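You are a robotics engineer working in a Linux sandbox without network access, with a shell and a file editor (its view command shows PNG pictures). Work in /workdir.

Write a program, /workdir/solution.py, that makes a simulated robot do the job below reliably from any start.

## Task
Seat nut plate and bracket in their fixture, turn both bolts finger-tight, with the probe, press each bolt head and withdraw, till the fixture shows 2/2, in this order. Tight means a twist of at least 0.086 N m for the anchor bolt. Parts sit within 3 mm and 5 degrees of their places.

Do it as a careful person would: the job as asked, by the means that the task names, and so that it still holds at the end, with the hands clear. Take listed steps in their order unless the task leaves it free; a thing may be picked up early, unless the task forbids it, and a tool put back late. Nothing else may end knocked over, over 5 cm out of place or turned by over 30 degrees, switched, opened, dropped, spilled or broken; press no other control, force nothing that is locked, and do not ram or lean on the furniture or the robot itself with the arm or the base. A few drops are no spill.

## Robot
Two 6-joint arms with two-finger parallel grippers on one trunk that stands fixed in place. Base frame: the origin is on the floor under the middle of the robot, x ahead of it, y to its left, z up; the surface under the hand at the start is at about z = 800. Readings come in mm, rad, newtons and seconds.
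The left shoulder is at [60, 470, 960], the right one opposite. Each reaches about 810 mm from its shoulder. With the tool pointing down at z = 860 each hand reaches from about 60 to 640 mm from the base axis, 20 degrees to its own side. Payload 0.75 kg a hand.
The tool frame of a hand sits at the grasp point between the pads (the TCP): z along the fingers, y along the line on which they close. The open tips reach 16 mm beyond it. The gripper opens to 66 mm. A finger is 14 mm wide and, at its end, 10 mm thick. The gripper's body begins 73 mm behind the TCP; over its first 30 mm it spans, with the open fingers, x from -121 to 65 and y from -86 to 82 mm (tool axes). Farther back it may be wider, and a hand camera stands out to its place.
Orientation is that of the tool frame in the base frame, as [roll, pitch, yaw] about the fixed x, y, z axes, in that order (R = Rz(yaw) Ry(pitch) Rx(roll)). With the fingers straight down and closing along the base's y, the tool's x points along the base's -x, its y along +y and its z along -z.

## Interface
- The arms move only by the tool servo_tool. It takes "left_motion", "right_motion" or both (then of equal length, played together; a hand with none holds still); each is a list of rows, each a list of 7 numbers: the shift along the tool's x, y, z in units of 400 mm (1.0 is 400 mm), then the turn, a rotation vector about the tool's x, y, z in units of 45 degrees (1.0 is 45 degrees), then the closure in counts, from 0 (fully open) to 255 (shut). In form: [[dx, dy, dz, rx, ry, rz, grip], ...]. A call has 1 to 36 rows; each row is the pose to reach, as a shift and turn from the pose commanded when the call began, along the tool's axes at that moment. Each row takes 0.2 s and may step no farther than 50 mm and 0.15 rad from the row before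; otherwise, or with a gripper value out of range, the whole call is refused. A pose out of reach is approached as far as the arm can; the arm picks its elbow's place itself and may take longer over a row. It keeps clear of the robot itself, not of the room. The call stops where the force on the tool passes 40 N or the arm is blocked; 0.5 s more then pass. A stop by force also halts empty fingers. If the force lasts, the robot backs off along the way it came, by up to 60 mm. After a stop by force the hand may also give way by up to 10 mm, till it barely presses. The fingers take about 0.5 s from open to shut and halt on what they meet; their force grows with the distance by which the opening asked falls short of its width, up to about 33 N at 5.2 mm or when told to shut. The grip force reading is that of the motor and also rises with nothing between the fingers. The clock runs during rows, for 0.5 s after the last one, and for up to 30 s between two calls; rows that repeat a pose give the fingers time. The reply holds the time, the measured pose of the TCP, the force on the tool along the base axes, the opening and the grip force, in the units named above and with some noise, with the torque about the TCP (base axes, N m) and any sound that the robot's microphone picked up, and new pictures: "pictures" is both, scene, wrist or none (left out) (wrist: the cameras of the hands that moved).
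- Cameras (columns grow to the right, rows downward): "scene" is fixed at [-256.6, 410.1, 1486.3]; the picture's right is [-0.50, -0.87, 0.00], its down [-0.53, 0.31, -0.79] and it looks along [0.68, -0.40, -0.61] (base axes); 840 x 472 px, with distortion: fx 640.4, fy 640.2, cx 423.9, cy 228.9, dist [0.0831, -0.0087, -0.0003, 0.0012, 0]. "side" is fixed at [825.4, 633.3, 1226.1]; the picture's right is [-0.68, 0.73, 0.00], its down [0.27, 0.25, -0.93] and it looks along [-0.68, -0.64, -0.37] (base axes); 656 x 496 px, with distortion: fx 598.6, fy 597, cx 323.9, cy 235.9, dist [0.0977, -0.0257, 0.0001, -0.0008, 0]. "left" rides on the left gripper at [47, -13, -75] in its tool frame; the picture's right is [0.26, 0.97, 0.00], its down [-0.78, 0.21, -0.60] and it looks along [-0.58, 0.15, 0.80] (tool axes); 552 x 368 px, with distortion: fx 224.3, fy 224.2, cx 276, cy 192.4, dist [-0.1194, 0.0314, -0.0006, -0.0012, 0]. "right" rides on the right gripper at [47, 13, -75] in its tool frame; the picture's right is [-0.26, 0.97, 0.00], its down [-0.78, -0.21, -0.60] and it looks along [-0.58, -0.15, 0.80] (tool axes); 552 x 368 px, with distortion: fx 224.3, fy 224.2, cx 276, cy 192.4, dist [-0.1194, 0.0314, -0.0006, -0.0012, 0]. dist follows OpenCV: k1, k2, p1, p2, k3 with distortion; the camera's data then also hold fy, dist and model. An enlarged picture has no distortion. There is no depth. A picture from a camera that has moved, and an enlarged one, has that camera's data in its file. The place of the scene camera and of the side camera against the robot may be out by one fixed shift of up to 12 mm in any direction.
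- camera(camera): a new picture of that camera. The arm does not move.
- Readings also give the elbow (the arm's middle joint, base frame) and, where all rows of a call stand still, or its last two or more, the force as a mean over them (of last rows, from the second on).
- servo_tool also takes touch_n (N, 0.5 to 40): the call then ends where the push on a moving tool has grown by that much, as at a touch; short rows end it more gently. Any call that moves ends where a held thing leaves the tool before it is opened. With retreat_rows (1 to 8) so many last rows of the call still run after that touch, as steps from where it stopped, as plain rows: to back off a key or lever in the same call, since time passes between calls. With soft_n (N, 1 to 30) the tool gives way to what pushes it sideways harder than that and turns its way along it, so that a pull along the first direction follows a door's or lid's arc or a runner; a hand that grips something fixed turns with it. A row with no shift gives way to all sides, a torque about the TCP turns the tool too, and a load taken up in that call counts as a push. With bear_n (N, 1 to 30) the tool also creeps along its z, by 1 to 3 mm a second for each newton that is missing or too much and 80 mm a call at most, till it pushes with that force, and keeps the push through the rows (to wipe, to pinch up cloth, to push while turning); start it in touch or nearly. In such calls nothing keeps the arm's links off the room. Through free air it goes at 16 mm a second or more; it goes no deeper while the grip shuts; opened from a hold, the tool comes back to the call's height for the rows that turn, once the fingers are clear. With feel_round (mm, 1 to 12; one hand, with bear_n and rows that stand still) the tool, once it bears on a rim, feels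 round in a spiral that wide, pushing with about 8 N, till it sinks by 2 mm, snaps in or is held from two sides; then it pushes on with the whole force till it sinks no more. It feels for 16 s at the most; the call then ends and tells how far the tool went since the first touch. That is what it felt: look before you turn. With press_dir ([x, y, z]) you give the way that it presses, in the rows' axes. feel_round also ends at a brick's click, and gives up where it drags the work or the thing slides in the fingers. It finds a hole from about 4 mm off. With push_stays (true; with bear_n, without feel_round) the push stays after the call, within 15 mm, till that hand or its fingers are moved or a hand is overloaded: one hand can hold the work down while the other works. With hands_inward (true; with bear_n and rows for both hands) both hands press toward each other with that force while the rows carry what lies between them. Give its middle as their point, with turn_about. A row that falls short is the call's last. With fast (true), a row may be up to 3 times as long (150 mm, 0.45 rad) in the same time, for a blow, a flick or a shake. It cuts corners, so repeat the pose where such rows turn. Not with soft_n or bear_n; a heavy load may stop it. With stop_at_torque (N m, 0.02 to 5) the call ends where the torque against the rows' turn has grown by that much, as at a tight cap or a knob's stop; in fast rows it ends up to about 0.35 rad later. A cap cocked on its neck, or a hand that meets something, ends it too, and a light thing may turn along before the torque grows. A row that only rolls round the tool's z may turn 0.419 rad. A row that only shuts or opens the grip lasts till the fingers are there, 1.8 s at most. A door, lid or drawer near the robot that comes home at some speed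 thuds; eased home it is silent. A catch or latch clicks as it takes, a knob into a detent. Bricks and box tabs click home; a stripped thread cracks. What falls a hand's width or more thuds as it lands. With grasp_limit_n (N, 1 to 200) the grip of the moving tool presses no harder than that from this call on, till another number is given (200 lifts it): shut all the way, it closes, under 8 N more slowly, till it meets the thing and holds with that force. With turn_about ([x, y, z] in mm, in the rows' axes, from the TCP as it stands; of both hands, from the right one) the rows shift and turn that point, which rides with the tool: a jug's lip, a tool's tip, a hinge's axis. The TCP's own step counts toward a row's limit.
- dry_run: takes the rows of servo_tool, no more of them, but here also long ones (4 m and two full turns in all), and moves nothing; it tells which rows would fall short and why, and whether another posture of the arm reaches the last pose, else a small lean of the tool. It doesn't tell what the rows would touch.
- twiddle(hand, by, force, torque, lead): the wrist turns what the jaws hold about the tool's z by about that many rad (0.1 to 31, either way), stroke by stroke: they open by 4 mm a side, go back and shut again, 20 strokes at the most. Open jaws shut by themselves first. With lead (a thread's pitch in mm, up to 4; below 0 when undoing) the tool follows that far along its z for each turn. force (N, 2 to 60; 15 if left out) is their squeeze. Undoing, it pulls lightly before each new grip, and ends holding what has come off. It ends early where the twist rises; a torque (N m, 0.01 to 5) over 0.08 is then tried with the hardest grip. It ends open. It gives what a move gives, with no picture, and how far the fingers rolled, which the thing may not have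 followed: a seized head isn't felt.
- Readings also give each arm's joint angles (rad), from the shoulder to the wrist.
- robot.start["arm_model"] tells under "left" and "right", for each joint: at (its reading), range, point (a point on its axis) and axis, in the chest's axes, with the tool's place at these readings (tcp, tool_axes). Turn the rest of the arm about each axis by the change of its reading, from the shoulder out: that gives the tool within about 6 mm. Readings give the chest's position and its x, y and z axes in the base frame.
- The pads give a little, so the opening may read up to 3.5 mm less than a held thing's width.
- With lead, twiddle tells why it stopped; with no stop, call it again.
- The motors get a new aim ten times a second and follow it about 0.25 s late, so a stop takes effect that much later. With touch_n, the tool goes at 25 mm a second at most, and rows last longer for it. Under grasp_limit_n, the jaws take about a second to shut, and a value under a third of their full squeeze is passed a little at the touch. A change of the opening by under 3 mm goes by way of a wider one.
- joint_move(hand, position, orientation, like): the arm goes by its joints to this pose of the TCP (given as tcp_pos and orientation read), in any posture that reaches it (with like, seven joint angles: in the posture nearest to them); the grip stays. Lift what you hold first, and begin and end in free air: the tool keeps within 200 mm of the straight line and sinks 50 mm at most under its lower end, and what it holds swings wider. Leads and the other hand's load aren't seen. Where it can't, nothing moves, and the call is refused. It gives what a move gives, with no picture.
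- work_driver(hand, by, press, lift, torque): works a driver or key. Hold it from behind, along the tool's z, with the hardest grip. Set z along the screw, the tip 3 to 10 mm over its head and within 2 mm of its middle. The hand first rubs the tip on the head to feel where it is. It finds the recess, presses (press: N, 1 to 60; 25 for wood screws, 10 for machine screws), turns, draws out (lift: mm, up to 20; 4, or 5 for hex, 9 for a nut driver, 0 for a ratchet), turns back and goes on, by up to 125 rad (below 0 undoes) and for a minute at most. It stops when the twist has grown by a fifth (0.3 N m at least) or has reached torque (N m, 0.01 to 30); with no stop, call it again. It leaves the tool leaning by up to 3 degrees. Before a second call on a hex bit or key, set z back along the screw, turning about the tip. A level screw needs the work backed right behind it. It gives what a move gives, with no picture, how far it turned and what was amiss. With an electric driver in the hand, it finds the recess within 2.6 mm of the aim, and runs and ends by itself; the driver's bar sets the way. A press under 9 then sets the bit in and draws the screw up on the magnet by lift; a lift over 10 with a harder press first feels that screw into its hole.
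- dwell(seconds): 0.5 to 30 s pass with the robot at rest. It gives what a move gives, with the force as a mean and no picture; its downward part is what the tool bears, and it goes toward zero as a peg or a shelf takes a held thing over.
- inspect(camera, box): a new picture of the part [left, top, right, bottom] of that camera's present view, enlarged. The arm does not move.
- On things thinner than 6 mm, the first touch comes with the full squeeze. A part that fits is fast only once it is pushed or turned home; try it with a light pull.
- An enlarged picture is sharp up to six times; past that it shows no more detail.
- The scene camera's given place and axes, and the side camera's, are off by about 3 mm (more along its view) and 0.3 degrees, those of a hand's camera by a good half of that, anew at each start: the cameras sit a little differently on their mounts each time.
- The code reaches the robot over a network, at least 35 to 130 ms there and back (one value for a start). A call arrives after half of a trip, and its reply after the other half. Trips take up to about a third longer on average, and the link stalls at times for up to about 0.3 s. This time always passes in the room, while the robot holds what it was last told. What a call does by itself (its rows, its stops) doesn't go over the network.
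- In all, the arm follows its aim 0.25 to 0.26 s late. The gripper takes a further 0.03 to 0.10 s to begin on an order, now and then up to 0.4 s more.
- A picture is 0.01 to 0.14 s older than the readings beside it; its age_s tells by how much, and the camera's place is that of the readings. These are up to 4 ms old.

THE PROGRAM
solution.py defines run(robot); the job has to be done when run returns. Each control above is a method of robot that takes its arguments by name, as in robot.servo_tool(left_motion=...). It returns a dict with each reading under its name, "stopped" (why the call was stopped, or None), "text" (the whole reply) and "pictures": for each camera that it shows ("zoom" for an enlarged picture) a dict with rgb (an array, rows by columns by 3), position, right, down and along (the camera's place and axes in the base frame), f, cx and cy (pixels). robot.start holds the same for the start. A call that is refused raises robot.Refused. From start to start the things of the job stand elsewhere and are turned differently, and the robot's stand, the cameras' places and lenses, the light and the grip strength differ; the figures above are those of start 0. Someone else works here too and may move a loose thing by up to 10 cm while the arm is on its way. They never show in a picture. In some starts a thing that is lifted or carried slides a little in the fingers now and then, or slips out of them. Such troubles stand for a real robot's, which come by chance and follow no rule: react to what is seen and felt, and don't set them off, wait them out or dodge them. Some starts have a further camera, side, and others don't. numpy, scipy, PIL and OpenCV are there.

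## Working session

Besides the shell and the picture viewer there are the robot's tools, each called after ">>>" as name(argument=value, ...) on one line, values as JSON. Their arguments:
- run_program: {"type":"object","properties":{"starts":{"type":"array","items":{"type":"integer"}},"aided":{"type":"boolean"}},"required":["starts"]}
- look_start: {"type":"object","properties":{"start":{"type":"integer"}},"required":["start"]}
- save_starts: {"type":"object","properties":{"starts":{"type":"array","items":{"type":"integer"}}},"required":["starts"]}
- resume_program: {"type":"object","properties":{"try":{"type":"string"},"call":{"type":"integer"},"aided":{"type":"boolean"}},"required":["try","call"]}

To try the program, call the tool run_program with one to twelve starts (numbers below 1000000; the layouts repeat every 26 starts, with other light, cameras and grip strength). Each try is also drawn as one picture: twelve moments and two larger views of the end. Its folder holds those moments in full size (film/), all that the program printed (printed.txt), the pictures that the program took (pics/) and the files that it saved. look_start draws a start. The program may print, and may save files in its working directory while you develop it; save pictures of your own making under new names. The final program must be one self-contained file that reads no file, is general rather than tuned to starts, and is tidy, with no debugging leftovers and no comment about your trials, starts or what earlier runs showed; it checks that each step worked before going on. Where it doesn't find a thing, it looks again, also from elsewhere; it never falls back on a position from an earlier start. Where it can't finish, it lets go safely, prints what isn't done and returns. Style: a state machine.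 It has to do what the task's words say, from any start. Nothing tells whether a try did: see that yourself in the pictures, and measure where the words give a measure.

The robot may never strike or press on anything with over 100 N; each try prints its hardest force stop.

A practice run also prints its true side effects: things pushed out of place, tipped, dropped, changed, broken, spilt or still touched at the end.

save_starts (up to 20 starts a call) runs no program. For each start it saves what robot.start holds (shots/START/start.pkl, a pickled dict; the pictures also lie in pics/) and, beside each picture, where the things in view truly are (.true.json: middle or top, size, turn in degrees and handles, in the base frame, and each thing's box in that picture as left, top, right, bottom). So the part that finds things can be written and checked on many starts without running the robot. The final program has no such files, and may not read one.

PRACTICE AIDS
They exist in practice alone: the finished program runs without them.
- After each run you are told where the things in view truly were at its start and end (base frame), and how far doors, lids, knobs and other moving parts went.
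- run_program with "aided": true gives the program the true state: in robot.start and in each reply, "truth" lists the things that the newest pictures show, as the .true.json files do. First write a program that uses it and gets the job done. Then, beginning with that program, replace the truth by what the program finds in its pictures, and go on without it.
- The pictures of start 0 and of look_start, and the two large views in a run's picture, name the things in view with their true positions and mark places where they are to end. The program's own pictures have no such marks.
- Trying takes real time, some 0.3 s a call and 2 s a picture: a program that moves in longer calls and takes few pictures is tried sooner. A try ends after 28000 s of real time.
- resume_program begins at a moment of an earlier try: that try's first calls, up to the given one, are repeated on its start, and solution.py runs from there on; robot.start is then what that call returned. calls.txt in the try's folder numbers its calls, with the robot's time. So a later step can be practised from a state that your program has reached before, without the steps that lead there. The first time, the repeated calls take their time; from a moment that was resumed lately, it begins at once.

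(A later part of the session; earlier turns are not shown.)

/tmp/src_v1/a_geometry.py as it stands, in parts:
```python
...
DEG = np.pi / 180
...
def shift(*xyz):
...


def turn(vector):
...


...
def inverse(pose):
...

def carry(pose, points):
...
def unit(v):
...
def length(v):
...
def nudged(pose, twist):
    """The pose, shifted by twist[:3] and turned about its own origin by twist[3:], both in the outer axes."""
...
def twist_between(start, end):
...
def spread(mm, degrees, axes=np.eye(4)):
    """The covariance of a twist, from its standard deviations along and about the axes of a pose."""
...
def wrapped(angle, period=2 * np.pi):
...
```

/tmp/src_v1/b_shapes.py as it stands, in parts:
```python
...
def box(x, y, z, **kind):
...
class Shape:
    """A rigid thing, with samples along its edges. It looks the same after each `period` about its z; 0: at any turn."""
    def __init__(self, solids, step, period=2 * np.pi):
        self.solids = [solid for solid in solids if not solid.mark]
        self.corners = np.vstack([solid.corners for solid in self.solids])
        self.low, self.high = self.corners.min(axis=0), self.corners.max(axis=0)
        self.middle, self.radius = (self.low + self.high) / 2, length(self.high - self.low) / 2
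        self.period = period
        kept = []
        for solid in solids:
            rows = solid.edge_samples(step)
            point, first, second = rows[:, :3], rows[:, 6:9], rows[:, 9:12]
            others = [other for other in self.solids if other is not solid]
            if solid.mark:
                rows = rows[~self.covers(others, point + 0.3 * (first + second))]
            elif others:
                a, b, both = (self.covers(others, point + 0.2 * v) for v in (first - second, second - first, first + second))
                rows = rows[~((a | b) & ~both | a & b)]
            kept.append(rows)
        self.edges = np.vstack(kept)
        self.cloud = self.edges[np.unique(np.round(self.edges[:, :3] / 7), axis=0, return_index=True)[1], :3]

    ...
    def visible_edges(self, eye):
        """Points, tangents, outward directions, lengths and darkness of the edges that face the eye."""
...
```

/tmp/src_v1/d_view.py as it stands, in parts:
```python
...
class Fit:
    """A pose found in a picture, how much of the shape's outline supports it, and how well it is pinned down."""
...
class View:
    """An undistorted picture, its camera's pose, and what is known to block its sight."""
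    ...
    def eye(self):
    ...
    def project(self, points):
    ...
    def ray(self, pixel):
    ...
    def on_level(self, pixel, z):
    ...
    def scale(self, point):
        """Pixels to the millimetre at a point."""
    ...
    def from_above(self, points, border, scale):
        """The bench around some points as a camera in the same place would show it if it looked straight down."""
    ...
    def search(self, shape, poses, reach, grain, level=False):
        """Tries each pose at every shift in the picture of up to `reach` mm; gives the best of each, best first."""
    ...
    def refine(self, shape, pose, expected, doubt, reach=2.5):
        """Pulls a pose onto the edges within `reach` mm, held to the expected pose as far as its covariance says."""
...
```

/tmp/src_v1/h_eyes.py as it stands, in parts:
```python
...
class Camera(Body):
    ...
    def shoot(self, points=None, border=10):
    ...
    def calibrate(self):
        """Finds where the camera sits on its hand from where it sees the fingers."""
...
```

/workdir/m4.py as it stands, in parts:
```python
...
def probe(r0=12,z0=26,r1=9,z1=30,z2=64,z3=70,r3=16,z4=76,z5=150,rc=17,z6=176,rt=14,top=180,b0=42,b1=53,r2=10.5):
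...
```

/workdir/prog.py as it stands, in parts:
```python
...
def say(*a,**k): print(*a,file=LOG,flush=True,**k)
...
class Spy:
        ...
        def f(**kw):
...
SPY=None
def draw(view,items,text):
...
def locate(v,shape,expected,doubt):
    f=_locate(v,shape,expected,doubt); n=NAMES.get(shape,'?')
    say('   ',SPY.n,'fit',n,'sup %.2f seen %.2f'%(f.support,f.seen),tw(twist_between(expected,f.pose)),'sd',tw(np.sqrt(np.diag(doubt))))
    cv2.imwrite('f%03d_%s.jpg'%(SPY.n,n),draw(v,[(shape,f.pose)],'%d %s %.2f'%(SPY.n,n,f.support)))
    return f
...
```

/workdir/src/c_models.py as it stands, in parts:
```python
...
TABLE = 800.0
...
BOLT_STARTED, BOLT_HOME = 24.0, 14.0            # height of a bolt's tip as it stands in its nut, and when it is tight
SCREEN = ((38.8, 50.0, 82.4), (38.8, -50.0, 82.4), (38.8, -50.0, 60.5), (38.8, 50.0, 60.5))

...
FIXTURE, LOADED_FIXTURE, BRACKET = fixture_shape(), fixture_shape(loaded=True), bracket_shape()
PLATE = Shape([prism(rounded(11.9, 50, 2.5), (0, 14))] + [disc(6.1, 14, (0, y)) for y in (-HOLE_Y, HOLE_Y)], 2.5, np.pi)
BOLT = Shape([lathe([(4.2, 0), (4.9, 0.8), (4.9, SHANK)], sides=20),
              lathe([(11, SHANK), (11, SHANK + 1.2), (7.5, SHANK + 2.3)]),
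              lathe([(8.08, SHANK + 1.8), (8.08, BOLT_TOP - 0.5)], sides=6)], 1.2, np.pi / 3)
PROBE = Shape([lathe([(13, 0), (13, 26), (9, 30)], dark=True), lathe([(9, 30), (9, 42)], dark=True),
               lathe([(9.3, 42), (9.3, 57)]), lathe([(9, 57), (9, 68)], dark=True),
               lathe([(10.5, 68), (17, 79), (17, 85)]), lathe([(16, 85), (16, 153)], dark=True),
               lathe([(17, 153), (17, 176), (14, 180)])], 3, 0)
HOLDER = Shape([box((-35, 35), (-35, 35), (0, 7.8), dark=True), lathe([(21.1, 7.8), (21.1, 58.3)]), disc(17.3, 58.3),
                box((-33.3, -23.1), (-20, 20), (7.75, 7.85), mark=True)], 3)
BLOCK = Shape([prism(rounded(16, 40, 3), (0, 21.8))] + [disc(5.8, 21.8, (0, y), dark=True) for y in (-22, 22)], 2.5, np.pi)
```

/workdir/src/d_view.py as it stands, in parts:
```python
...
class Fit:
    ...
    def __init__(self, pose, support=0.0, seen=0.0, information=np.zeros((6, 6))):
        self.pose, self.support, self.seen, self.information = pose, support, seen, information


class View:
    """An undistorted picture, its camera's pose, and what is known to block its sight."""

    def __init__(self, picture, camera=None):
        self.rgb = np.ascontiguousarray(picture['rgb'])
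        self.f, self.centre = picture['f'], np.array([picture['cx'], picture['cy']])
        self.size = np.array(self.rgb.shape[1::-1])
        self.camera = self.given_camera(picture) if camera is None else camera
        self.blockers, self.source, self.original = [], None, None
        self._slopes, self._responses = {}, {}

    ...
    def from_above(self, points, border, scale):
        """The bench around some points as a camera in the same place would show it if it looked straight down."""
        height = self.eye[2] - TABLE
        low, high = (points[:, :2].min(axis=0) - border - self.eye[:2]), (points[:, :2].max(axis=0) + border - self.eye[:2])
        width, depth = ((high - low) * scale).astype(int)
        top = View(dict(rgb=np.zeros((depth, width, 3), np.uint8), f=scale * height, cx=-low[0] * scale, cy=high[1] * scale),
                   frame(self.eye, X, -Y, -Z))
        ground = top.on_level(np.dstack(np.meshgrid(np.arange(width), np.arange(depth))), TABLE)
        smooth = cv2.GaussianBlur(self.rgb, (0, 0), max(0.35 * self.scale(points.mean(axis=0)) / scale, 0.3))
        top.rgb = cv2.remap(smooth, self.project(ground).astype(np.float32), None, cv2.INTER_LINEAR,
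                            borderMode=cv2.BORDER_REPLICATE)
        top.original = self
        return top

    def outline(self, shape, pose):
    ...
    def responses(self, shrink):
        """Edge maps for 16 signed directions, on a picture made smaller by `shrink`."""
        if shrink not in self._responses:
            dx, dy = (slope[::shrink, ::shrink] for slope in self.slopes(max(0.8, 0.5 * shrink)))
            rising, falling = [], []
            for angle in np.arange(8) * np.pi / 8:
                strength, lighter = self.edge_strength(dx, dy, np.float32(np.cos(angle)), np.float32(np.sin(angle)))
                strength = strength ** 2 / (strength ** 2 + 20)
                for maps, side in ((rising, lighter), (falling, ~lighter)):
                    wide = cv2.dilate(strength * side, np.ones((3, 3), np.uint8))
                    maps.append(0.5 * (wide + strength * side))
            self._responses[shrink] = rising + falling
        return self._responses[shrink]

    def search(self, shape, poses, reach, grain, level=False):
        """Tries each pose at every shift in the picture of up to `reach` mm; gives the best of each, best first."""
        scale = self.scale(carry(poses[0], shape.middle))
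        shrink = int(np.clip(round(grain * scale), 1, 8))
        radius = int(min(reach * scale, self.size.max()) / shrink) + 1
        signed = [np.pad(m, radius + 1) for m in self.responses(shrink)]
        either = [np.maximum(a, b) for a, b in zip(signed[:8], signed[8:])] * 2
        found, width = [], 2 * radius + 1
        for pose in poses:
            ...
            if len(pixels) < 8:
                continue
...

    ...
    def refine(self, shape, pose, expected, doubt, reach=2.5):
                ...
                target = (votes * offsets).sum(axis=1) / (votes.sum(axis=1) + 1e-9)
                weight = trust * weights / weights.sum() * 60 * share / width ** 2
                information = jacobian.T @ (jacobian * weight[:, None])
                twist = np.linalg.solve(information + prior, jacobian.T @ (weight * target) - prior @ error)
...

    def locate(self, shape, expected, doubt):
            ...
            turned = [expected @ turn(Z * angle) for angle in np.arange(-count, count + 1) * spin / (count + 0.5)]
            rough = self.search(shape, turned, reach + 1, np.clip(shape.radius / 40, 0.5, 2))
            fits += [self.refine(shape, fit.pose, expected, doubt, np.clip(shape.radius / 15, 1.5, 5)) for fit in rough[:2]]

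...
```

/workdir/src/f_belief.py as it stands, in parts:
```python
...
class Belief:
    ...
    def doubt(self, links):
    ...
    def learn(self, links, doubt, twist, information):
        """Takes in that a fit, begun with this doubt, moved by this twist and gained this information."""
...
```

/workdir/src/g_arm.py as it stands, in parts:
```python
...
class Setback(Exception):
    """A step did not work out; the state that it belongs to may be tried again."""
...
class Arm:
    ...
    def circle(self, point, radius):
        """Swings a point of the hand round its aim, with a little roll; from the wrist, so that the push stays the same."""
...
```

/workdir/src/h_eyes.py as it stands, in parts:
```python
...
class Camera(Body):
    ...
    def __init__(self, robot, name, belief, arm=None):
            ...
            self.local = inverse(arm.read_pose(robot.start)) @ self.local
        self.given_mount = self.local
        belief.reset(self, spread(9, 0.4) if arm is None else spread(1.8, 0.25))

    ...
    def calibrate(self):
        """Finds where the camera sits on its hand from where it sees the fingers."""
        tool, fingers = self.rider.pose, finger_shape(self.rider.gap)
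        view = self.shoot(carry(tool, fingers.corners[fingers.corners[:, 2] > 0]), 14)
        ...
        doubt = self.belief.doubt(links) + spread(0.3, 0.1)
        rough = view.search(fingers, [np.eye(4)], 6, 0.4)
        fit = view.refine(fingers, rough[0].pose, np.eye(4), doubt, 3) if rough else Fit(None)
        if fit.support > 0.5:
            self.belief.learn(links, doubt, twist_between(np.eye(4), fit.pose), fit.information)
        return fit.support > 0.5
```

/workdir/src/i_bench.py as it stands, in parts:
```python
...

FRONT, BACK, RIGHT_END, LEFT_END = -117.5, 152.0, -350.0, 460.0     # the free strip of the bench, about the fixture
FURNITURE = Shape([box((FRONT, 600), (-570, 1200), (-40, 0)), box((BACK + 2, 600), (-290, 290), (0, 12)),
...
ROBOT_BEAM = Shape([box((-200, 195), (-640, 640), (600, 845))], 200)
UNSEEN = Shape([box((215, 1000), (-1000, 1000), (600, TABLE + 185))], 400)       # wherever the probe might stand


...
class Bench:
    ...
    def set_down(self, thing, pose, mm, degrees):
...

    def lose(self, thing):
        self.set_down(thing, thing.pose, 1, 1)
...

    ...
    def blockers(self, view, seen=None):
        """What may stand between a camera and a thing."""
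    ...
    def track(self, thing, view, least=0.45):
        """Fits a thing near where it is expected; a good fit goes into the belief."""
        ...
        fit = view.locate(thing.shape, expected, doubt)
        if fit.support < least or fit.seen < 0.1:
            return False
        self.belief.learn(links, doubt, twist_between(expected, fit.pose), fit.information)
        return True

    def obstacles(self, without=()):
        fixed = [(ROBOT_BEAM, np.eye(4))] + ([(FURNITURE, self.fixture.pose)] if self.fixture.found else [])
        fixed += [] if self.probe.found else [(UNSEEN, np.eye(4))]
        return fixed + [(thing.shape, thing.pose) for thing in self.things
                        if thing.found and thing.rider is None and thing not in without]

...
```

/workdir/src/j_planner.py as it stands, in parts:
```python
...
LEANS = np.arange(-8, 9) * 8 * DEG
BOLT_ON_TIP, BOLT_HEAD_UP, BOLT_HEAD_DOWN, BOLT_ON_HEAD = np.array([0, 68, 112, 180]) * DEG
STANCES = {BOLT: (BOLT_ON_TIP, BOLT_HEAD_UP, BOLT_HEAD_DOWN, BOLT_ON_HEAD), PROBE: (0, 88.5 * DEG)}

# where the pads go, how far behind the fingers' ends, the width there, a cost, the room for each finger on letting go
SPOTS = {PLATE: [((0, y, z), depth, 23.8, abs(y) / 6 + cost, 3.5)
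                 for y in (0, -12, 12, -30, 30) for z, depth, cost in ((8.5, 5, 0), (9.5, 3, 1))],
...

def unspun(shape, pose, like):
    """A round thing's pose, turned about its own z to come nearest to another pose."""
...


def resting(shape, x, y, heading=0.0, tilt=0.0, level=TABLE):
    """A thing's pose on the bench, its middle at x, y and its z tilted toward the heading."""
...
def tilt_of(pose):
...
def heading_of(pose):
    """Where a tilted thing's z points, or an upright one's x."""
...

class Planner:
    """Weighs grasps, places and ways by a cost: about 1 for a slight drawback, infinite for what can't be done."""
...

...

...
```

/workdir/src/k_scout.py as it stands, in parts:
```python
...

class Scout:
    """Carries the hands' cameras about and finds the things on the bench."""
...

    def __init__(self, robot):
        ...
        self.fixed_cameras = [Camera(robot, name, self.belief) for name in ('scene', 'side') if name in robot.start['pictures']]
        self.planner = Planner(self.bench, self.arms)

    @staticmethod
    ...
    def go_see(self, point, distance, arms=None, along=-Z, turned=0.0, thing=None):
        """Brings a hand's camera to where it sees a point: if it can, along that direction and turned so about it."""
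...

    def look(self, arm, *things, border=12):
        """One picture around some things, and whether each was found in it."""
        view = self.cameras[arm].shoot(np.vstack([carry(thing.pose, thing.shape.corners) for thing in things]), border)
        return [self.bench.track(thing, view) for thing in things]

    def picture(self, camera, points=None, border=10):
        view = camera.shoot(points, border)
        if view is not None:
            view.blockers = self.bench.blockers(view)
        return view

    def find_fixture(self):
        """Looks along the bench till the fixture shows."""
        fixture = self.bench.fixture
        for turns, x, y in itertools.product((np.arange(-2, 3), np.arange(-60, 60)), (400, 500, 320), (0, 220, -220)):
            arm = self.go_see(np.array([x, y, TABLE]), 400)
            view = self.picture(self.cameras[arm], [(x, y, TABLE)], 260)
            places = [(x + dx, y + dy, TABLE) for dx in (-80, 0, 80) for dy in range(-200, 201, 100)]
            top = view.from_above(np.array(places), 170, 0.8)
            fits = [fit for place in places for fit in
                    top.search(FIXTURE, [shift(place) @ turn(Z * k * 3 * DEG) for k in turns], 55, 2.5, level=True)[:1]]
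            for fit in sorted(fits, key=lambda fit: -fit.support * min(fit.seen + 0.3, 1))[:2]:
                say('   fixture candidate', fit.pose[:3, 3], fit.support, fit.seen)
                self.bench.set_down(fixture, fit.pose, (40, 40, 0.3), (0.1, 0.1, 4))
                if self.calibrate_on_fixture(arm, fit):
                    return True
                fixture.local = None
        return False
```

View /workdir/v/a.jpg

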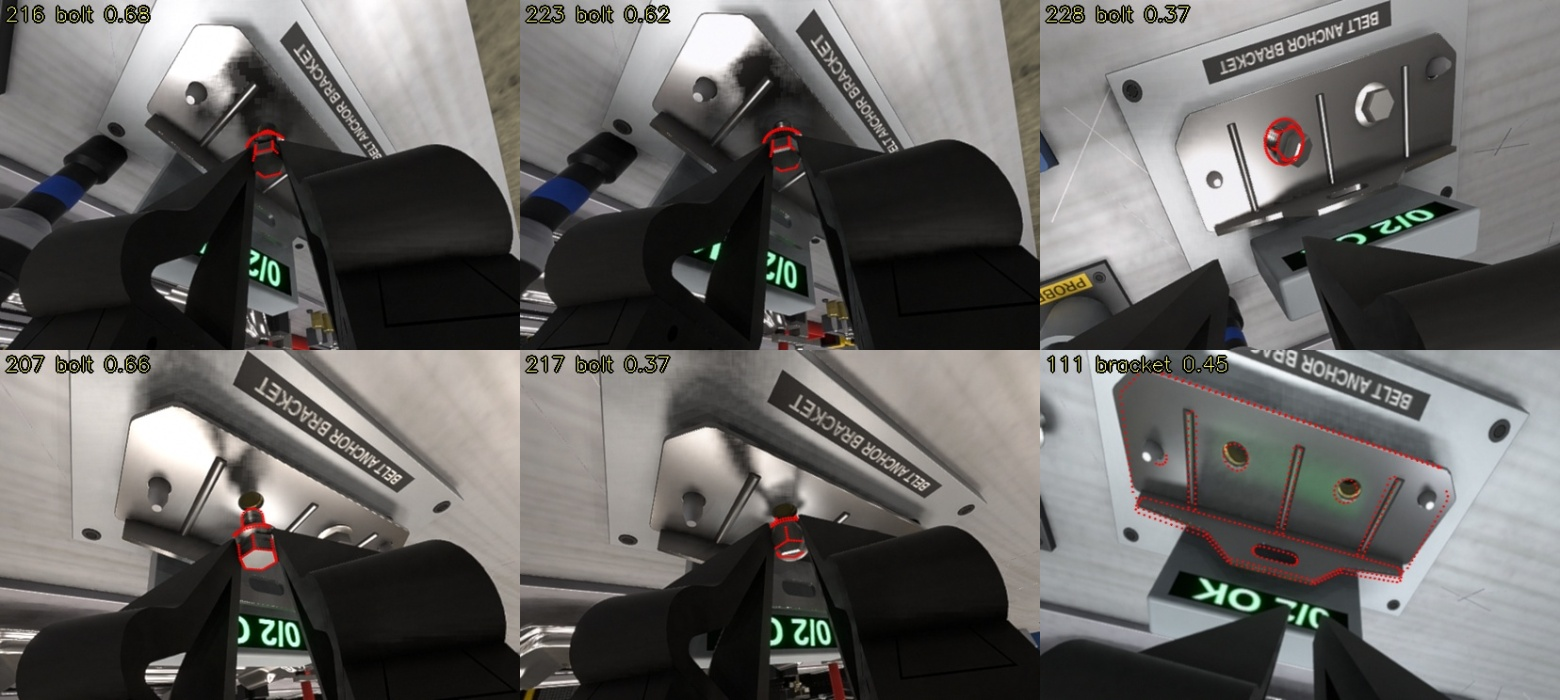

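```bash
cd /workdir
python - <<'E'
p='src/d_view.py'; s=open(p).read()
s=s.replace("self.blockers, self.source, self.original = [], None, None","self.blockers, self.source, self.original, self.mask = [], None, None, None")
s=s.replace('''        top.original = self
        return top
''','''        top.original, top.mask = self, np.zeros((depth, width), np.uint8)
        corners = np.array([(3, 3), (self.size[0] - 4, 3), self.size - 4, (3, self.size[1] - 4)])
        cv2.fillConvexPoly(top.mask, top.project(self.eye + self.ray(corners)).clip(-9999, 9999).astype(np.int32), 1)
        return top

    def pass_over(self, shape, pose, whole):
        """Keeps a known thing out of searches: all that it covers, or just its edges."""
        if whole:
            for solid in shape.solids:
                hull = cv2.convexHull(self.project(carry(pose, solid.corners)).clip(-9999, 9999).astype(np.int32))
                cv2.fillConvexPoly(self.mask, hull, 0)
        for pixel in self.project(carry(pose, shape.visible_edges(carry(inverse(pose), self.eye))[0])).clip(-9999, 9999):
            cv2.circle(self.mask, pixel.astype(int).tolist(), int(2.5 * self.scale(pose[:3, 3])), 0, -1)
''')
s=s.replace('''                strength = strength ** 2 / (strength ** 2 + 20)
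''','''                strength = strength ** 2 / (strength ** 2 + 20) * (1 if self.mask is None else self.mask[::shrink, ::shrink])
''')
s=s.replace('''                weight = trust * weights / weights.sum() * 60 * share / width ** 2
''','''                weight = trust * weights / weights.sum() * min(60, weights.sum() * scale / 8) / width ** 2
''')
open(p,'w').write(s)

p='src/b_shapes.py'; s=open(p).read()
s=s.replace('''        self.period = period
''','''        self.period, self.grain = period, float(np.clip(self.radius / 35, 0.6, 2))
''')
open(p,'w').write(s)
p='src/d_view.py'; s=open(p).read()
s=s.replace("def search(self, shape, poses, reach, grain, level=False):","def search(self, shape, poses, reach, level=False):")
s=s.replace("round(grain * scale)","round(shape.grain * scale)")
s=s.replace("rough = self.search(shape, turned, reach + 1, np.clip(shape.radius / 40, 0.5, 2))","rough = self.search(shape, turned, reach + 1)")
s=s.replace("self.refine(shape, fit.pose, expected, doubt, np.clip(shape.radius / 15, 1.5, 5))","self.refine(shape, fit.pose, expected, doubt, 2.4 * shape.grain)")
open(p,'w').write(s)
p='src/h_eyes.py'; s=open(p).read()
s=s.replace("view.search(fingers, [np.eye(4)], 6, 0.4)","view.search(fingers, [np.eye(4)], 6)")
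open(p,'w').write(s)

p='src/i_bench.py'; s=open(p).read()
s=s.replace('''UNSEEN = Shape([box((215, 1000), (-1000, 1000), (600, TABLE + 185))], 400)       # wherever the probe might stand
''','''UNSEEN = {shape: Shape([box((215, 1000), (-1000, 1000), (600, TABLE + shape.high[2] + 10))], 400)
          for shape in (PLATE, BRACKET, BOLT, PROBE)}               # the room that a thing of unknown place may take up
''')
s=s.replace('''        fixed += [] if self.probe.found else [(UNSEEN, np.eye(4))]
''','''        fixed += [(UNSEEN[thing.shape], np.eye(4)) for thing in self.loose if thing.rider is None and not thing.examined]
''')
s=s.replace("if fit.support < least or fit.seen < 0.1:","view.camera = view.source.pose\n        if fit.support < least or fit.seen < 0.1:".split("\n        ")[1])
s=s.replace('''        self.belief.learn(links, doubt, twist_between(expected, fit.pose), fit.information)
        return True
''','''        self.belief.learn(links, doubt, twist_between(expected, fit.pose), fit.information)
        view.camera = view.source.pose
        return True
''')
open(p,'w').write(s)

p='src/k_scout.py'; s=open(p).read()
a=s.index("    def look(self")
s=s[:a]+'''    def look(self, arm, *things, border=12):
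        """One picture around some things, and whether each was found in it."""
        view = self.cameras[arm].shoot(np.vstack([carry(thing.pose, thing.shape.corners) for thing in things]), border)
        return [self.bench.track(thing, view) for thing in things]

    def picture(self, camera, points=None, border=10, seen=None):
        view = camera.shoot(points, border)
        if view is None:
            raise Setback(f'the {camera.name} camera does not see the place')
        view.blockers = self.bench.blockers(view, seen)
        return view

    def find_fixture(self):
        """Looks along the bench till the fixture shows, and then sets both arms' errors by it."""
        fixture = self.bench.fixture
        for turns, x, y in itertools.product((np.arange(-2, 3), np.arange(120)), (400, 500, 320), (0, 220, -220)):
            arm = self.go_see(np.array([x, y, TABLE]), 400)
            self.cameras[arm].calibrate()
            places = np.array([(x + dx, y + dy, TABLE) for dx in (-80, 0, 80) for dy in range(-200, 201, 100)])
            view = self.picture(self.cameras[arm], places, 70)
            top = view.from_above(places, 170, 0.8)
            fits = [fit for place in places for fit in
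                    top.search(FIXTURE, [shift(place) @ turn(Z * k * 3 * DEG) for k in turns], 55, level=True)[:1]]
            for fit in sorted(fits, key=lambda fit: -fit.support * min(fit.seen + 0.3, 1))[:2]:
                say('   fixture candidate', fit.pose[:3, 3], fit.support, fit.seen)
                self.bench.set_down(fixture, fit.pose, (25, 25, 0.3), (0.1, 0.1, 4))
                if self.take_bearings(arm):
                    return
                fixture.local = None
        raise Setback('the fixture is nowhere to be seen')

    def take_bearings(self, arm):
        """Learns an arm's errors from views of the fixture; tells whether it showed."""
        fixture, shown = self.bench.fixture, 0
        for along, turned in ((-Z, 0), (slanted(0.5), 0.9), (slanted(-0.5), -0.9), (slanted(0), 0)):
            self.go_see(fixture.pose[:3, 3], 320, [arm], along, turned, fixture)
            self.cameras[arm].calibrate()
            view = self.picture(self.cameras[arm], carry(fixture.pose, FIXTURE.corners), 15 if shown else 60)
            shown += self.bench.track(fixture, view, least=0.55)
            if shown == 3:
                break
        return shown > 0

    def survey_patch(self, centre, half, along=-Z):
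        """A picture of a patch of the bench, with the patch's tiles."""
        fixture = self.bench.fixture.pose
        counts = np.ceil(np.array(half) / 50)
        tiles = carry(fixture, [(centre[0] + x, centre[1] + y, 0) for x, y in itertools.product(
            *((np.arange(n) - (n - 1) / 2) * 2 * h / n for n, h in zip(counts, half)))])
        middle = tiles.mean(axis=0)
        arm = self.go_see(middle, 130 + 3 * half[1], along=along, turned=np.sign(middle[1]) * np.pi / 2 * (half[0] > half[1]))
        return self.picture(self.cameras[arm], tiles, 65), tiles

    def survey_strip(self, offset=0, along=-Z):
        return [self.survey_patch((20, y), (150, 90), along) for y in range(offset + 380, -420, -180)]

    def scan(self, thing, view, tiles):
        """Rough poses at which a picture may show a thing."""
        shape = thing.shape
        fingers = view.blockers[-1:] if view.source.rider else []
        known = [(other.shape, other.pose, 0.6) for other in self.bench.things if other.found and other is not thing]
        view.blockers = known + fingers
        if shape is PROBE:
            rough = [fit for pixel in orange_spots(view) for fit in view.search(PROBE, probes_behind(view, pixel), 5)[:3]]
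        else:
            top = view.from_above(tiles, 50 + shape.radius, 1.2 / shape.grain)
            for other, pose, _ in view.blockers:
                top.pass_over(other, pose, whole=other not in (FIXTURE, LOADED_FIXTURE, BRACKET))
            rough = [fit for tile in tiles for fit in top.search(shape, shift(tile) @ LYING[shape], 55, level=True)[:2]]
        rough = [fit for fit in rough if self.bench.holds(carry(fit.pose, shape.middle)) and fit.seen > 0.2]
        return [view.refine(shape, fit.pose, fit.pose, spread((3, 3, 5), 3), 2.4 * shape.grain)
                for fit in sorted(rough, key=lambda fit: -fit.support)[:6]]

    def surveys(self, thing):
        """Sets of pictures in which to seek a thing: those at hand, its last place, then the whole strip from new sides."""
        if thing.last_seen is None:
            yield self.overview
        for half, along in ((70, -Z), (140, -Z), (110, slanted(1.2)), (110, slanted(-1.2))) if thing.last_seen is not None else ():
            x, y, _ = carry(inverse(self.bench.fixture.pose), thing.last_seen)
            yield [self.survey_patch((np.clip(x, half - 130, 170 - half), y + side * half / 2), (half, 70), along)
                   for side in ((0,) if half == 70 else (1, -1))]
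        for offset, along in ((90, -Z), (45, slanted(1.4)), (135, slanted(-1.4))):
            yield self.survey_strip(offset, along)

    def locate(self, thing):
        """Makes sure of where a thing lies; if it is not where it was, it is sought."""
        if thing.rider is not None or thing.examined or thing.found and self.examine(thing):
            return
        if thing.found:
            self.bench.lose(thing)
        refuted = []
        for patches in self.surveys(thing):
            if thing.shape is PROBE:
                cameras = self.fixed_cameras + [self.cameras[arm] for arm in self.arms]
                patches = patches + [(self.picture(camera), None) for camera in cameras]
            fits = sorted((fit for patch in patches for fit in self.scan(thing, *patch)), key=lambda fit: -fit.merit)
            say('   SCAN', thing.name, [(carry(f.pose, thing.shape.middle).round(), round(f.support, 2), round(f.seen, 2)) for f in fits[:5]])
            tried = 0
            for fit in fits:
                middle = carry(fit.pose, thing.shape.middle)
                if tried < 2 and fit.merit > 0.36 and sum(length((middle - spot)[:2]) < 20 for spot in refuted) < 1 + (not tried):
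                    self.bench.set_down(thing, fit.pose, 5, 5)
                    if self.examine(thing):
                        return
                    refuted.append(middle)
                    thing.local, tried = None, tried + 1
            if thing.last_seen is None and refuted:
                thing.last_seen = refuted[0]
        raise Setback(f'the {thing.name} is nowhere to be seen')

    def close_up(self, thing, along):
        """A close picture of a thing, and the poses that fit it best."""
        shape, fixture = thing.shape, self.bench.fixture
        arm = self.go_see(thing.middle, 140 + 1.7 * shape.radius, along=along, thing=thing)
        if length(thing.middle - fixture.middle) < 120:
            self.look(arm, fixture)
        view = self.picture(self.cameras[arm], carry(thing.pose, shape.corners), 22, thing)
        rough = view.search(shape, thing.pose @ WOBBLES[shape], 22)[:10]
        fits = [view.refine(shape, fit.pose, fit.pose, LOOSE, 2.4 * shape.grain) for fit in rough]
        return view, sorted(fits, key=lambda fit: -fit.merit)[:4]

    def examine(self, thing):
        """Pins a roughly known thing down from two sides; tells whether it is really there."""
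        shape, looks, best = thing.shape, [], Fit(None)
        across = wrapped(heading_of(thing.pose) + (np.pi / 2 if shape in STANCES else 0), np.pi)
        across = 0.0 if shape in STANCES and tilt_of(thing.pose) < 20 * DEG else across
        for along in (-Z, slanted(across), slanted(across + 1.3), slanted(across - 1.3)):
            looks.append(self.close_up(thing, along))
            for pair in looks[:-1]:
                for (view, fits), (other, _) in itertools.permutations((pair, looks[-1])):
                    if unit(view.eye - thing.middle) @ unit(other.eye - thing.middle) < np.cos(12 * DEG):
                        best = max([best] + [view.agree(other, shape, fit, LOOSE) for fit in fits], key=lambda fit: fit.merit)
            single = max((fit for _, fits in looks for fit in fits), key=lambda fit: fit.merit, default=Fit(None))
            EXAMINED(self, thing, looks, single, best)
            if best.merit > 0.6 - 0.025 * len(looks):
                self.bench.settle_at(thing, best.pose)
                self.bench.track(thing, looks[-1][0])
                return True
            if len(looks) > 1 and single.merit < 0.48:
                break
            if single.merit > 0.48:
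                thing.local = single.pose
        return False
'''
s=s.replace('''class Scout:''','''def slanted(heading):
    """A line of sight that runs down at a slant, toward a heading."""
    return np.array([0.6 * np.cos(heading), 0.6 * np.sin(heading), -0.8])


def wobbles(shape, turns):
    return np.array([shift(shape.middle) @ rotation @ shift(-shape.middle) for rotation in turns])


def turn_grid(*degrees):
    return [turn(np.array(vector) * DEG) for vector in itertools.product(*degrees)]


def orange_spots(view):
    hsv = cv2.cvtColor(cv2.GaussianBlur(view.rgb, (0, 0), 1), cv2.COLOR_RGB2HSV)
    _, _, stats, middles = cv2.connectedComponentsWithStats(cv2.inRange(hsv, (4, 140, 90), (17, 255, 255)))
    return [middles[k + 1] for k in np.argsort(-stats[1:, 4])[:5] if stats[k + 1, 4] > 40]


def probes_behind(view, pixel):
    """The poses of a probe that stands, leans or lies on the bench with its cap at this pixel."""
    caps = carry_all(LYING[PROBE], PROBE_CAP)
    return [shift(view.on_level(pixel, TABLE + cap[2]) - cap) @ pose for cap, pose in zip(caps, LYING[PROBE])]


def lying_poses(shape, tilts):
    """Poses at rest on z = 0, for pairs of a tilt and the headings that go with it, in degrees."""
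    return np.array([resting(shape, 0, 0, heading * DEG, tilt * DEG, 0) for tilt, headings in tilts for heading in headings])


LYING = {PLATE: lying_poses(PLATE, [(0, range(0, 180, 5)), (90, range(0, 180, 5))]),
         BRACKET: lying_poses(BRACKET, [(0, range(0, 360, 3))]),
         BLOCK: lying_poses(BLOCK, [(0, range(0, 180, 5))]),
         HOLDER: lying_poses(HOLDER, [(0, range(0, 360, 6))]),
         BOLT: lying_poses(BOLT, [(0, (0, 20, 40)), (180, (0, 20, 40)), (35, range(0, 360, 30)),
                                  (68, range(0, 360, 15)), (112, range(0, 360, 15))]),
         PROBE: lying_poses(PROBE, [(0, (0,))] + [(tilt, range(0, 360, 6)) for tilt in (12, 24, 34, 42, 49, 57, 66, 77, 88.5)])}
WOBBLES = {PLATE: wobbles(PLATE, turn_grid(range(-10, 11, 5), range(-24, 25, 12), range(-8, 9, 4))),
           BRACKET: wobbles(BRACKET, turn_grid(range(-10, 11, 5), range(-24, 25, 8), range(-6, 7, 3))),
           BLOCK: wobbles(BLOCK, turn_grid((0,), (0,), range(-8, 9, 4))),
           HOLDER: wobbles(HOLDER, turn_grid((0,), (0,), range(-8, 9, 4))),
           PROBE: wobbles(PROBE, turn_grid(range(-12, 13, 3), range(-12, 13, 3), (0,))),
           BOLT: wobbles(BOLT, [turn(Z * heading) @ turn(Y * tilt) @ turn(Z * (spin - heading)) for tilt in np.linspace(0, np.pi, 11)
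                                for heading in np.linspace(0, 2 * np.pi, int(20 * np.sin(tilt)) + 1, endpoint=False)
                                for spin in np.arange(3) * 20 * DEG])}
LOOSE = spread((8, 8, 12), 7)


class Scout:''')
s=s.replace("    caps = carry_all(LYING[PROBE], PROBE_CAP)\n","    caps = LYING[PROBE][:, :3] @ (0, 0, PROBE_CAP, 1)\n")
s=s.replace("        self.planner = Planner(self.bench, self.arms)\n","        self.planner, self.overview = Planner(self.bench, self.arms), []\n")
open(p,'w').write(s)
p='src/c_models.py'; s=open(p).read()
s=s.replace("SCREEN = (","PROBE_CAP, SOCKET = 168.0, 5.5                  # the middle of the probe's cap, and how far its end goes over a head\nSCREEN = (")
open(p,'w').write(s)

p='src/d_view.py'; s=open(p).read()
s=s.replace('''        self.pose, self.support, self.seen, self.information = pose, support, seen, information
''','''        self.pose, self.support, self.seen, self.information = pose, support, seen, information

    @property
    def merit(self):
        return self.support - 0.3 * max(0.7 - self.seen, 0)
''')
s+='''
    def agree(self, other, shape, fit, doubt):
        """Takes a fit in this picture to another picture and back; gives the pose and support that both bear out."""
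        apart = spread(1.0, 0.4)
        there = other.locate(shape, fit.pose, np.linalg.inv(np.linalg.inv(doubt) + fit.information) + apart)
        back = self.refine(shape, there.pose, there.pose, np.linalg.inv(np.linalg.inv(doubt) + there.information) + apart, 1.5)
        support = min(there.support, back.support) * 0.6 + max(there.support, back.support) * 0.4
        return Fit(nudged(there.pose, twist_between(there.pose, back.pose) / 2), support, (there.seen + back.seen) / 2)
'''
open(p,'w').write(s)

# move the stance helpers ahead of the bench
p='src/j_planner.py'; s=open(p).read()
a=s.index("def unspun("); b=s.index("class Planner")
helpers=s[a:b]; s=s[:a]+s[b:]
a=s.index("BOLT_ON_TIP, BOLT_HEAD_UP"); b=s.index("\n# where the pads go")
consts=s[a:b]; s=s[:a]+s[b:]
open(p,'w').write(s)
p='src/c_models.py'; s=open(p).read()
s=s.rstrip('\n')+'\n\n# the tilts at which the round things can rest\n'+consts+'\n\n'+helpers.rstrip('\n')+'\n'
open(p,'w').write(s)
p='src/i_bench.py'; s=open(p).read()
s=s.replace('''    def lose(self, thing):''','''    def settle_at(self, thing, pose):
        """Takes a well seen pose; if it is near one of rest on the bench, that is what it is."""
        shape = thing.shape
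        tilt = min(STANCES.get(shape, (0,)), key=lambda tilt: abs(tilt - tilt_of(pose)))
        rest = unspun(shape, resting(shape, *carry(pose, shape.middle)[:2], heading_of(pose), tilt), pose)
        if np.linalg.norm(carry(rest, shape.corners) - carry(pose, shape.corners), axis=1).max() < 3 + shape.radius / 40:
            self.set_down(thing, rest, (1.5, 1.5, 0.4), (0.3, 0.3, 2) if tilt % np.pi == 0 else 2)
        else:
            self.set_down(thing, pose, 1.0, 60 / shape.radius)
        thing.examined = True

    def holds(self, point):
        x, y, z = carry(inverse(self.fixture.pose), point)
        return FRONT - 15 < x < BACK + 22 and RIGHT_END < y < LEFT_END and -10 < z < 160

    def lose(self, thing):''')
s=s.replace("-117.5, 152.0, -350.0, 460.0","-117.5, 152.0, -450.0, 520.0")
open(p,'w').write(s)
p='src/h_eyes.py'; s=open(p).read()
s=s.replace('''        """Finds where the camera sits on its hand from where it sees the fingers."""
''','''        """Finds where the camera sits on its hand from where it sees the fingers, unless that is known already."""
        if self.calibrated:
            return
''')
s=s.replace('''        if fit.support > 0.5:
            self.belief.learn(links, doubt, twist_between(np.eye(4), fit.pose), fit.information)
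        return fit.support > 0.5
''','''        self.calibrated = fit.support > 0.6
        say('   CALIB', self.name, fit.support)
        if self.calibrated:
            self.belief.learn(links, doubt, twist_between(np.eye(4), fit.pose), fit.information)
''')
s=s.replace("        self.given_mount = self.local\n","        self.given_mount, self.calibrated = self.local, False\n")
open(p,'w').write(s)
E
cat >> prog.py <<'E'

def EXAMINED(H,thing,looks,single,best):
    say('   ',SPY.n,'EXAM',thing.name,len(looks),'here',[round(f.merit,2) for f in looks[-1][1]],'both %.2f'%best.merit,'' if best.pose is None else '%s tilt %.1f'%(carry(best.pose,thing.shape.middle).round(1),tilt_of(best.pose)/DEG))
    v,fits=looks[-1]; items=[(thing.shape,f.pose) for f in fits[:1]]+([(thing.shape,best.pose)] if best.pose is not None else [])
    cv2.imwrite('f%03d_exam.jpg'%SPY.n,draw(v,items,'%d %s %.2f %.2f'%(SPY.n,thing.name,fits[0].merit if fits else 0,best.merit)))
_agree=View.agree
def agree(v,*a):
    global QUIET
    QUIET=True
    try: return _agree(v,*a)
    finally: QUIET=False
View.agree=agree; QUIET=False
TN={'bracket':'anchor bracket','nut plate':'nut plate','probe':'probe','fixture':'bracket fixture','block':'bolt block','holder':'-'}
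SEEN={}
def TRUTH(thing):
    xs=[x for x in SPY.truth or [] if x['name']==TN.get(thing.name,'anchor bolt')]
    near=thing.middle if thing.found else thing.last_seen
    xs.sort(key=lambda x:length(np.array(x['centre'])-near))
    return (xs[0]['centre'],xs[0]['yaw'],xs[0]['tilt']) if xs else None
_loc=Scout.locate
def s_locate(H,thing):
    if thing.rider is not None or thing.examined: return
    t=time.time(); n=SPY.n; _loc(H,thing); say('LOCATED',thing.name,thing.middle.round(1),'tilt %.1f'%(tilt_of(thing.pose)/DEG),'TRUE',TRUTH(thing),'%d calls %.0fs'%(SPY.n-n,time.time()-t))
Scout.locate=s_locate
_nl=Planner.next_leg
def nl(P,*a):
    t=time.time(); leg=_nl(P,*a); ln=lambda T:np.degrees(np.arccos(np.clip(-T[2,2],-1,1)))
    say('LEG',leg.thing.name,leg.arm.side,'cost %.1f'%leg.cost,'interim' if leg.interim else '','w',leg.grasp.width,'at',leg.grasp.hold[:3,3].round(),'lean %.0f/%.0f'%(ln(leg.thing.pose@leg.grasp.hold),ln(leg.goal@leg.grasp.hold)),'%.1fs'%(time.time()-t)); return leg
Planner.next_leg=nl
E
sed -i "s/    f=_locate(v,shape,expected,doubt); n=NAMES.get(shape,'?')/    f=_locate(v,shape,expected,doubt); n=NAMES.get(shape,'?')\n    if QUIET: return f/" prog.py
cat > test8.py <<'E'
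VERBOSE=False
def test(robot):
    H=Scout(robot); b=H.bench; t=time.time()
    H.find_fixture(); say('FIXTURE',b.fixture.pose[:3,3],TRUTH(b.fixture),SPY.n,time.time()-t)
    for a in H.arms:
        if H.belief.doubt([(a,np.eye(6))])[5,5]>.03**2: say('bearings',H.take_bearings(a))
    say('FIXTURE',b.fixture.pose[:3,3],TRUTH(b.fixture),SPY.n,time.time()-t)
    H.overview=H.survey_strip()
    for k,(v,_) in enumerate(H.overview): cv2.imwrite('ov%d.jpg'%k,v.rgb[:,:,::-1])
    for th in (b.probe,b.holder,b.block,b.bracket,b.plate,*b.bolts):
        try: H.locate(th)
        except Setback as e: say('SETBACK',e)
    say('END',SPY.n,time.time()-t)
E
python mk.py abcdefghijk prog.py test8.py; python -c "import solution"
```

```text
(no output)
```

>>> run_program(starts=[0,17], aided=true)

```text
start 0: the program ran to its end; ended at 40 s after 22 calls; force stops 0; side effects: none; picture: runs/031_start0/film.png
truly, at the start (base frame, mm): nut plate middle [358.0, 317.0, 807.0], turned -150.0 degrees; anchor bracket middle [468.0, 298.0, 819.0], turned -97.0 degrees; anchor bolt middle [328.0, -121.0, 813.0], turned -2.0 degrees; anchor bolt middle [259.0, 26.0, 811.0], turned 131.0 degrees; probe middle [456.0, 145.0, 890.0], turned -64.0 degrees; bracket fixture middle [358.0, 140.0, 844.0], turned -90.0 degrees; bolt block middle [305.0, -50.0, 811.0], turned -90.0 degrees; right nest clamp middle [605.0, -101.0, 882.0], turned to 0.0 degrees (shut 0.0, open 100.0); shop rag middle [373.0, -292.0, 801.0]; right bench drawer middle [390.0, 100.0, 677.0], slid to 0.0 (shut 0.0, open 330.0); left nest clamp middle [605.0, 381.0, 882.0], turned to 0.0 degrees (shut 0.0, open 100.0); seat pan middle [630.0, 140.0, 843.0], turned -90.0 degrees
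truly, at the end (base frame, mm): nut plate middle [358.0, 317.0, 807.0], turned -150.0 degrees; anchor bracket middle [468.0, 298.0, 819.0], turned -97.0 degrees; anchor bolt middle [328.0, -121.0, 813.0], turned -2.0 degrees; anchor bolt middle [259.0, 26.0, 811.0], turned 131.0 degrees; probe middle [456.0, 145.0, 890.0], turned -64.0 degrees; bracket fixture middle [358.0, 140.0, 844.0], turned -90.0 degrees; left nest clamp middle [605.0, 381.0, 882.0], turned to 0.0 degrees (shut 0.0, open 100.0); alignment pin middle [545.0, 450.0, 827.0], turned -70.0 degrees; shop rag middle [373.0, -292.0, 801.0]; alignment pin middle [545.0, 485.0, 827.0], turned -90.0 degrees; flange bolt middle [580.0, 565.0, 826.0], turned 25.0 degrees; bolt tray middle [580.0, 610.0, 818.0], turned -90.0 degrees
truly, parts that move: right nest clamp turns from 0 (shut) to 100 (open) degrees: 0 at the start, 0 to 0 on the way, 0 at the end; right bench drawer slides from 0 (shut) to 330 (open) mm: 0 at the start, 0 to 0 on the way, 0 at the end; left nest clamp turns from 0 (shut) to 100 (open) degrees: 0 at the start, 0 to 0 on the way, 0 at the end; nutrunner trigger slides from 0 (shut) to 6 (open) mm: -0 at the start, -0 to -0 on the way, -0 at the end
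EXC

start 17: the program ran to its end; ended at 39 s after 22 calls; force stops 0; side effects: none; picture: runs/031_start17/film.png
truly, at the start (base frame, mm): nut plate middle [412.0, 238.0, 807.0], turned 52.0 degrees; anchor bracket middle [537.0, 215.0, 819.0], turned -80.0 degrees; anchor bolt middle [446.0, -197.0, 813.0], turned 21.0 degrees; anchor bolt middle [422.0, 52.0, 813.0], turned 50.0 degrees; probe middle [517.0, -156.0, 876.0], turned 92.0 degrees; bracket fixture middle [458.0, -60.0, 844.0], turned -90.0 degrees; bolt block middle [405.0, -250.0, 811.0], turned -90.0 degrees; alignment pin middle [645.0, 250.0, 827.0], turned -70.0 degrees; right bench drawer middle [490.0, -100.0, 677.0], slid to 0.0 (shut 0.0, open 330.0); left nest clamp middle [705.0, 181.0, 882.0], turned to 0.0 degrees (shut 0.0, open 100.0); alignment pin middle [645.0, 285.0, 827.0], turned -90.0 degrees; right nest clamp middle [705.0, -301.0, 882.0], turned to 0.0 degrees (shut 0.0, open 100.0); shop rag middle [473.0, -492.0, 801.0]; flange bolt middle [645.0, 365.0, 826.0], turned -44.0 degrees
truly, at the end (base frame, mm): nut plate middle [412.0, 238.0, 807.0], turned 52.0 degrees; anchor bracket middle [537.0, 215.0, 819.0], turned -80.0 degrees; anchor bolt middle [446.0, -197.0, 813.0], turned 21.0 degrees; anchor bolt middle [422.0, 52.0, 813.0], turned 50.0 degrees; probe middle [517.0, -156.0, 876.0], turned 92.0 degrees; bracket fixture middle [458.0, -60.0, 844.0], turned -90.0 degrees; shop rag middle [473.0, -492.0, 801.0]; left nest clamp middle [705.0, 181.0, 882.0], turned to 0.0 degrees (shut 0.0, open 100.0); alignment pin middle [645.0, 250.0, 827.0], turned -70.0 degrees; bolt block middle [405.0, -250.0, 811.0], turned -90.0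 degrees; alignment pin middle [645.0, 285.0, 827.0], turned -90.0 degrees; flange bolt middle [645.0, 365.0, 826.0], turned -44.0 degrees; flange bolt middle [645.0, 410.0, 826.0], turned -67.0 degrees; flange bolt middle [680.0, 365.0, 826.0], turned 25.0 degrees; flange bolt middle [680.0, 410.0, 826.0], turned 2.0 degrees; flange bolt middle [645.0, 455.0, 826.0], turned -90.0 degrees
truly, parts that move: right bench drawer slides from 0 (shut) to 330 (open) mm: 0 at the start, 0 to 0 on the way, 0 at the end; left nest clamp turns from 0 (shut) to 100 (open) degrees: 0 at the start, 0 to 0 on the way, 0 at the end; right nest clamp turns from 0 (shut) to 100 (open) degrees: 0 at the start, 0 to 0 on the way, 0 at the end
EXC
```

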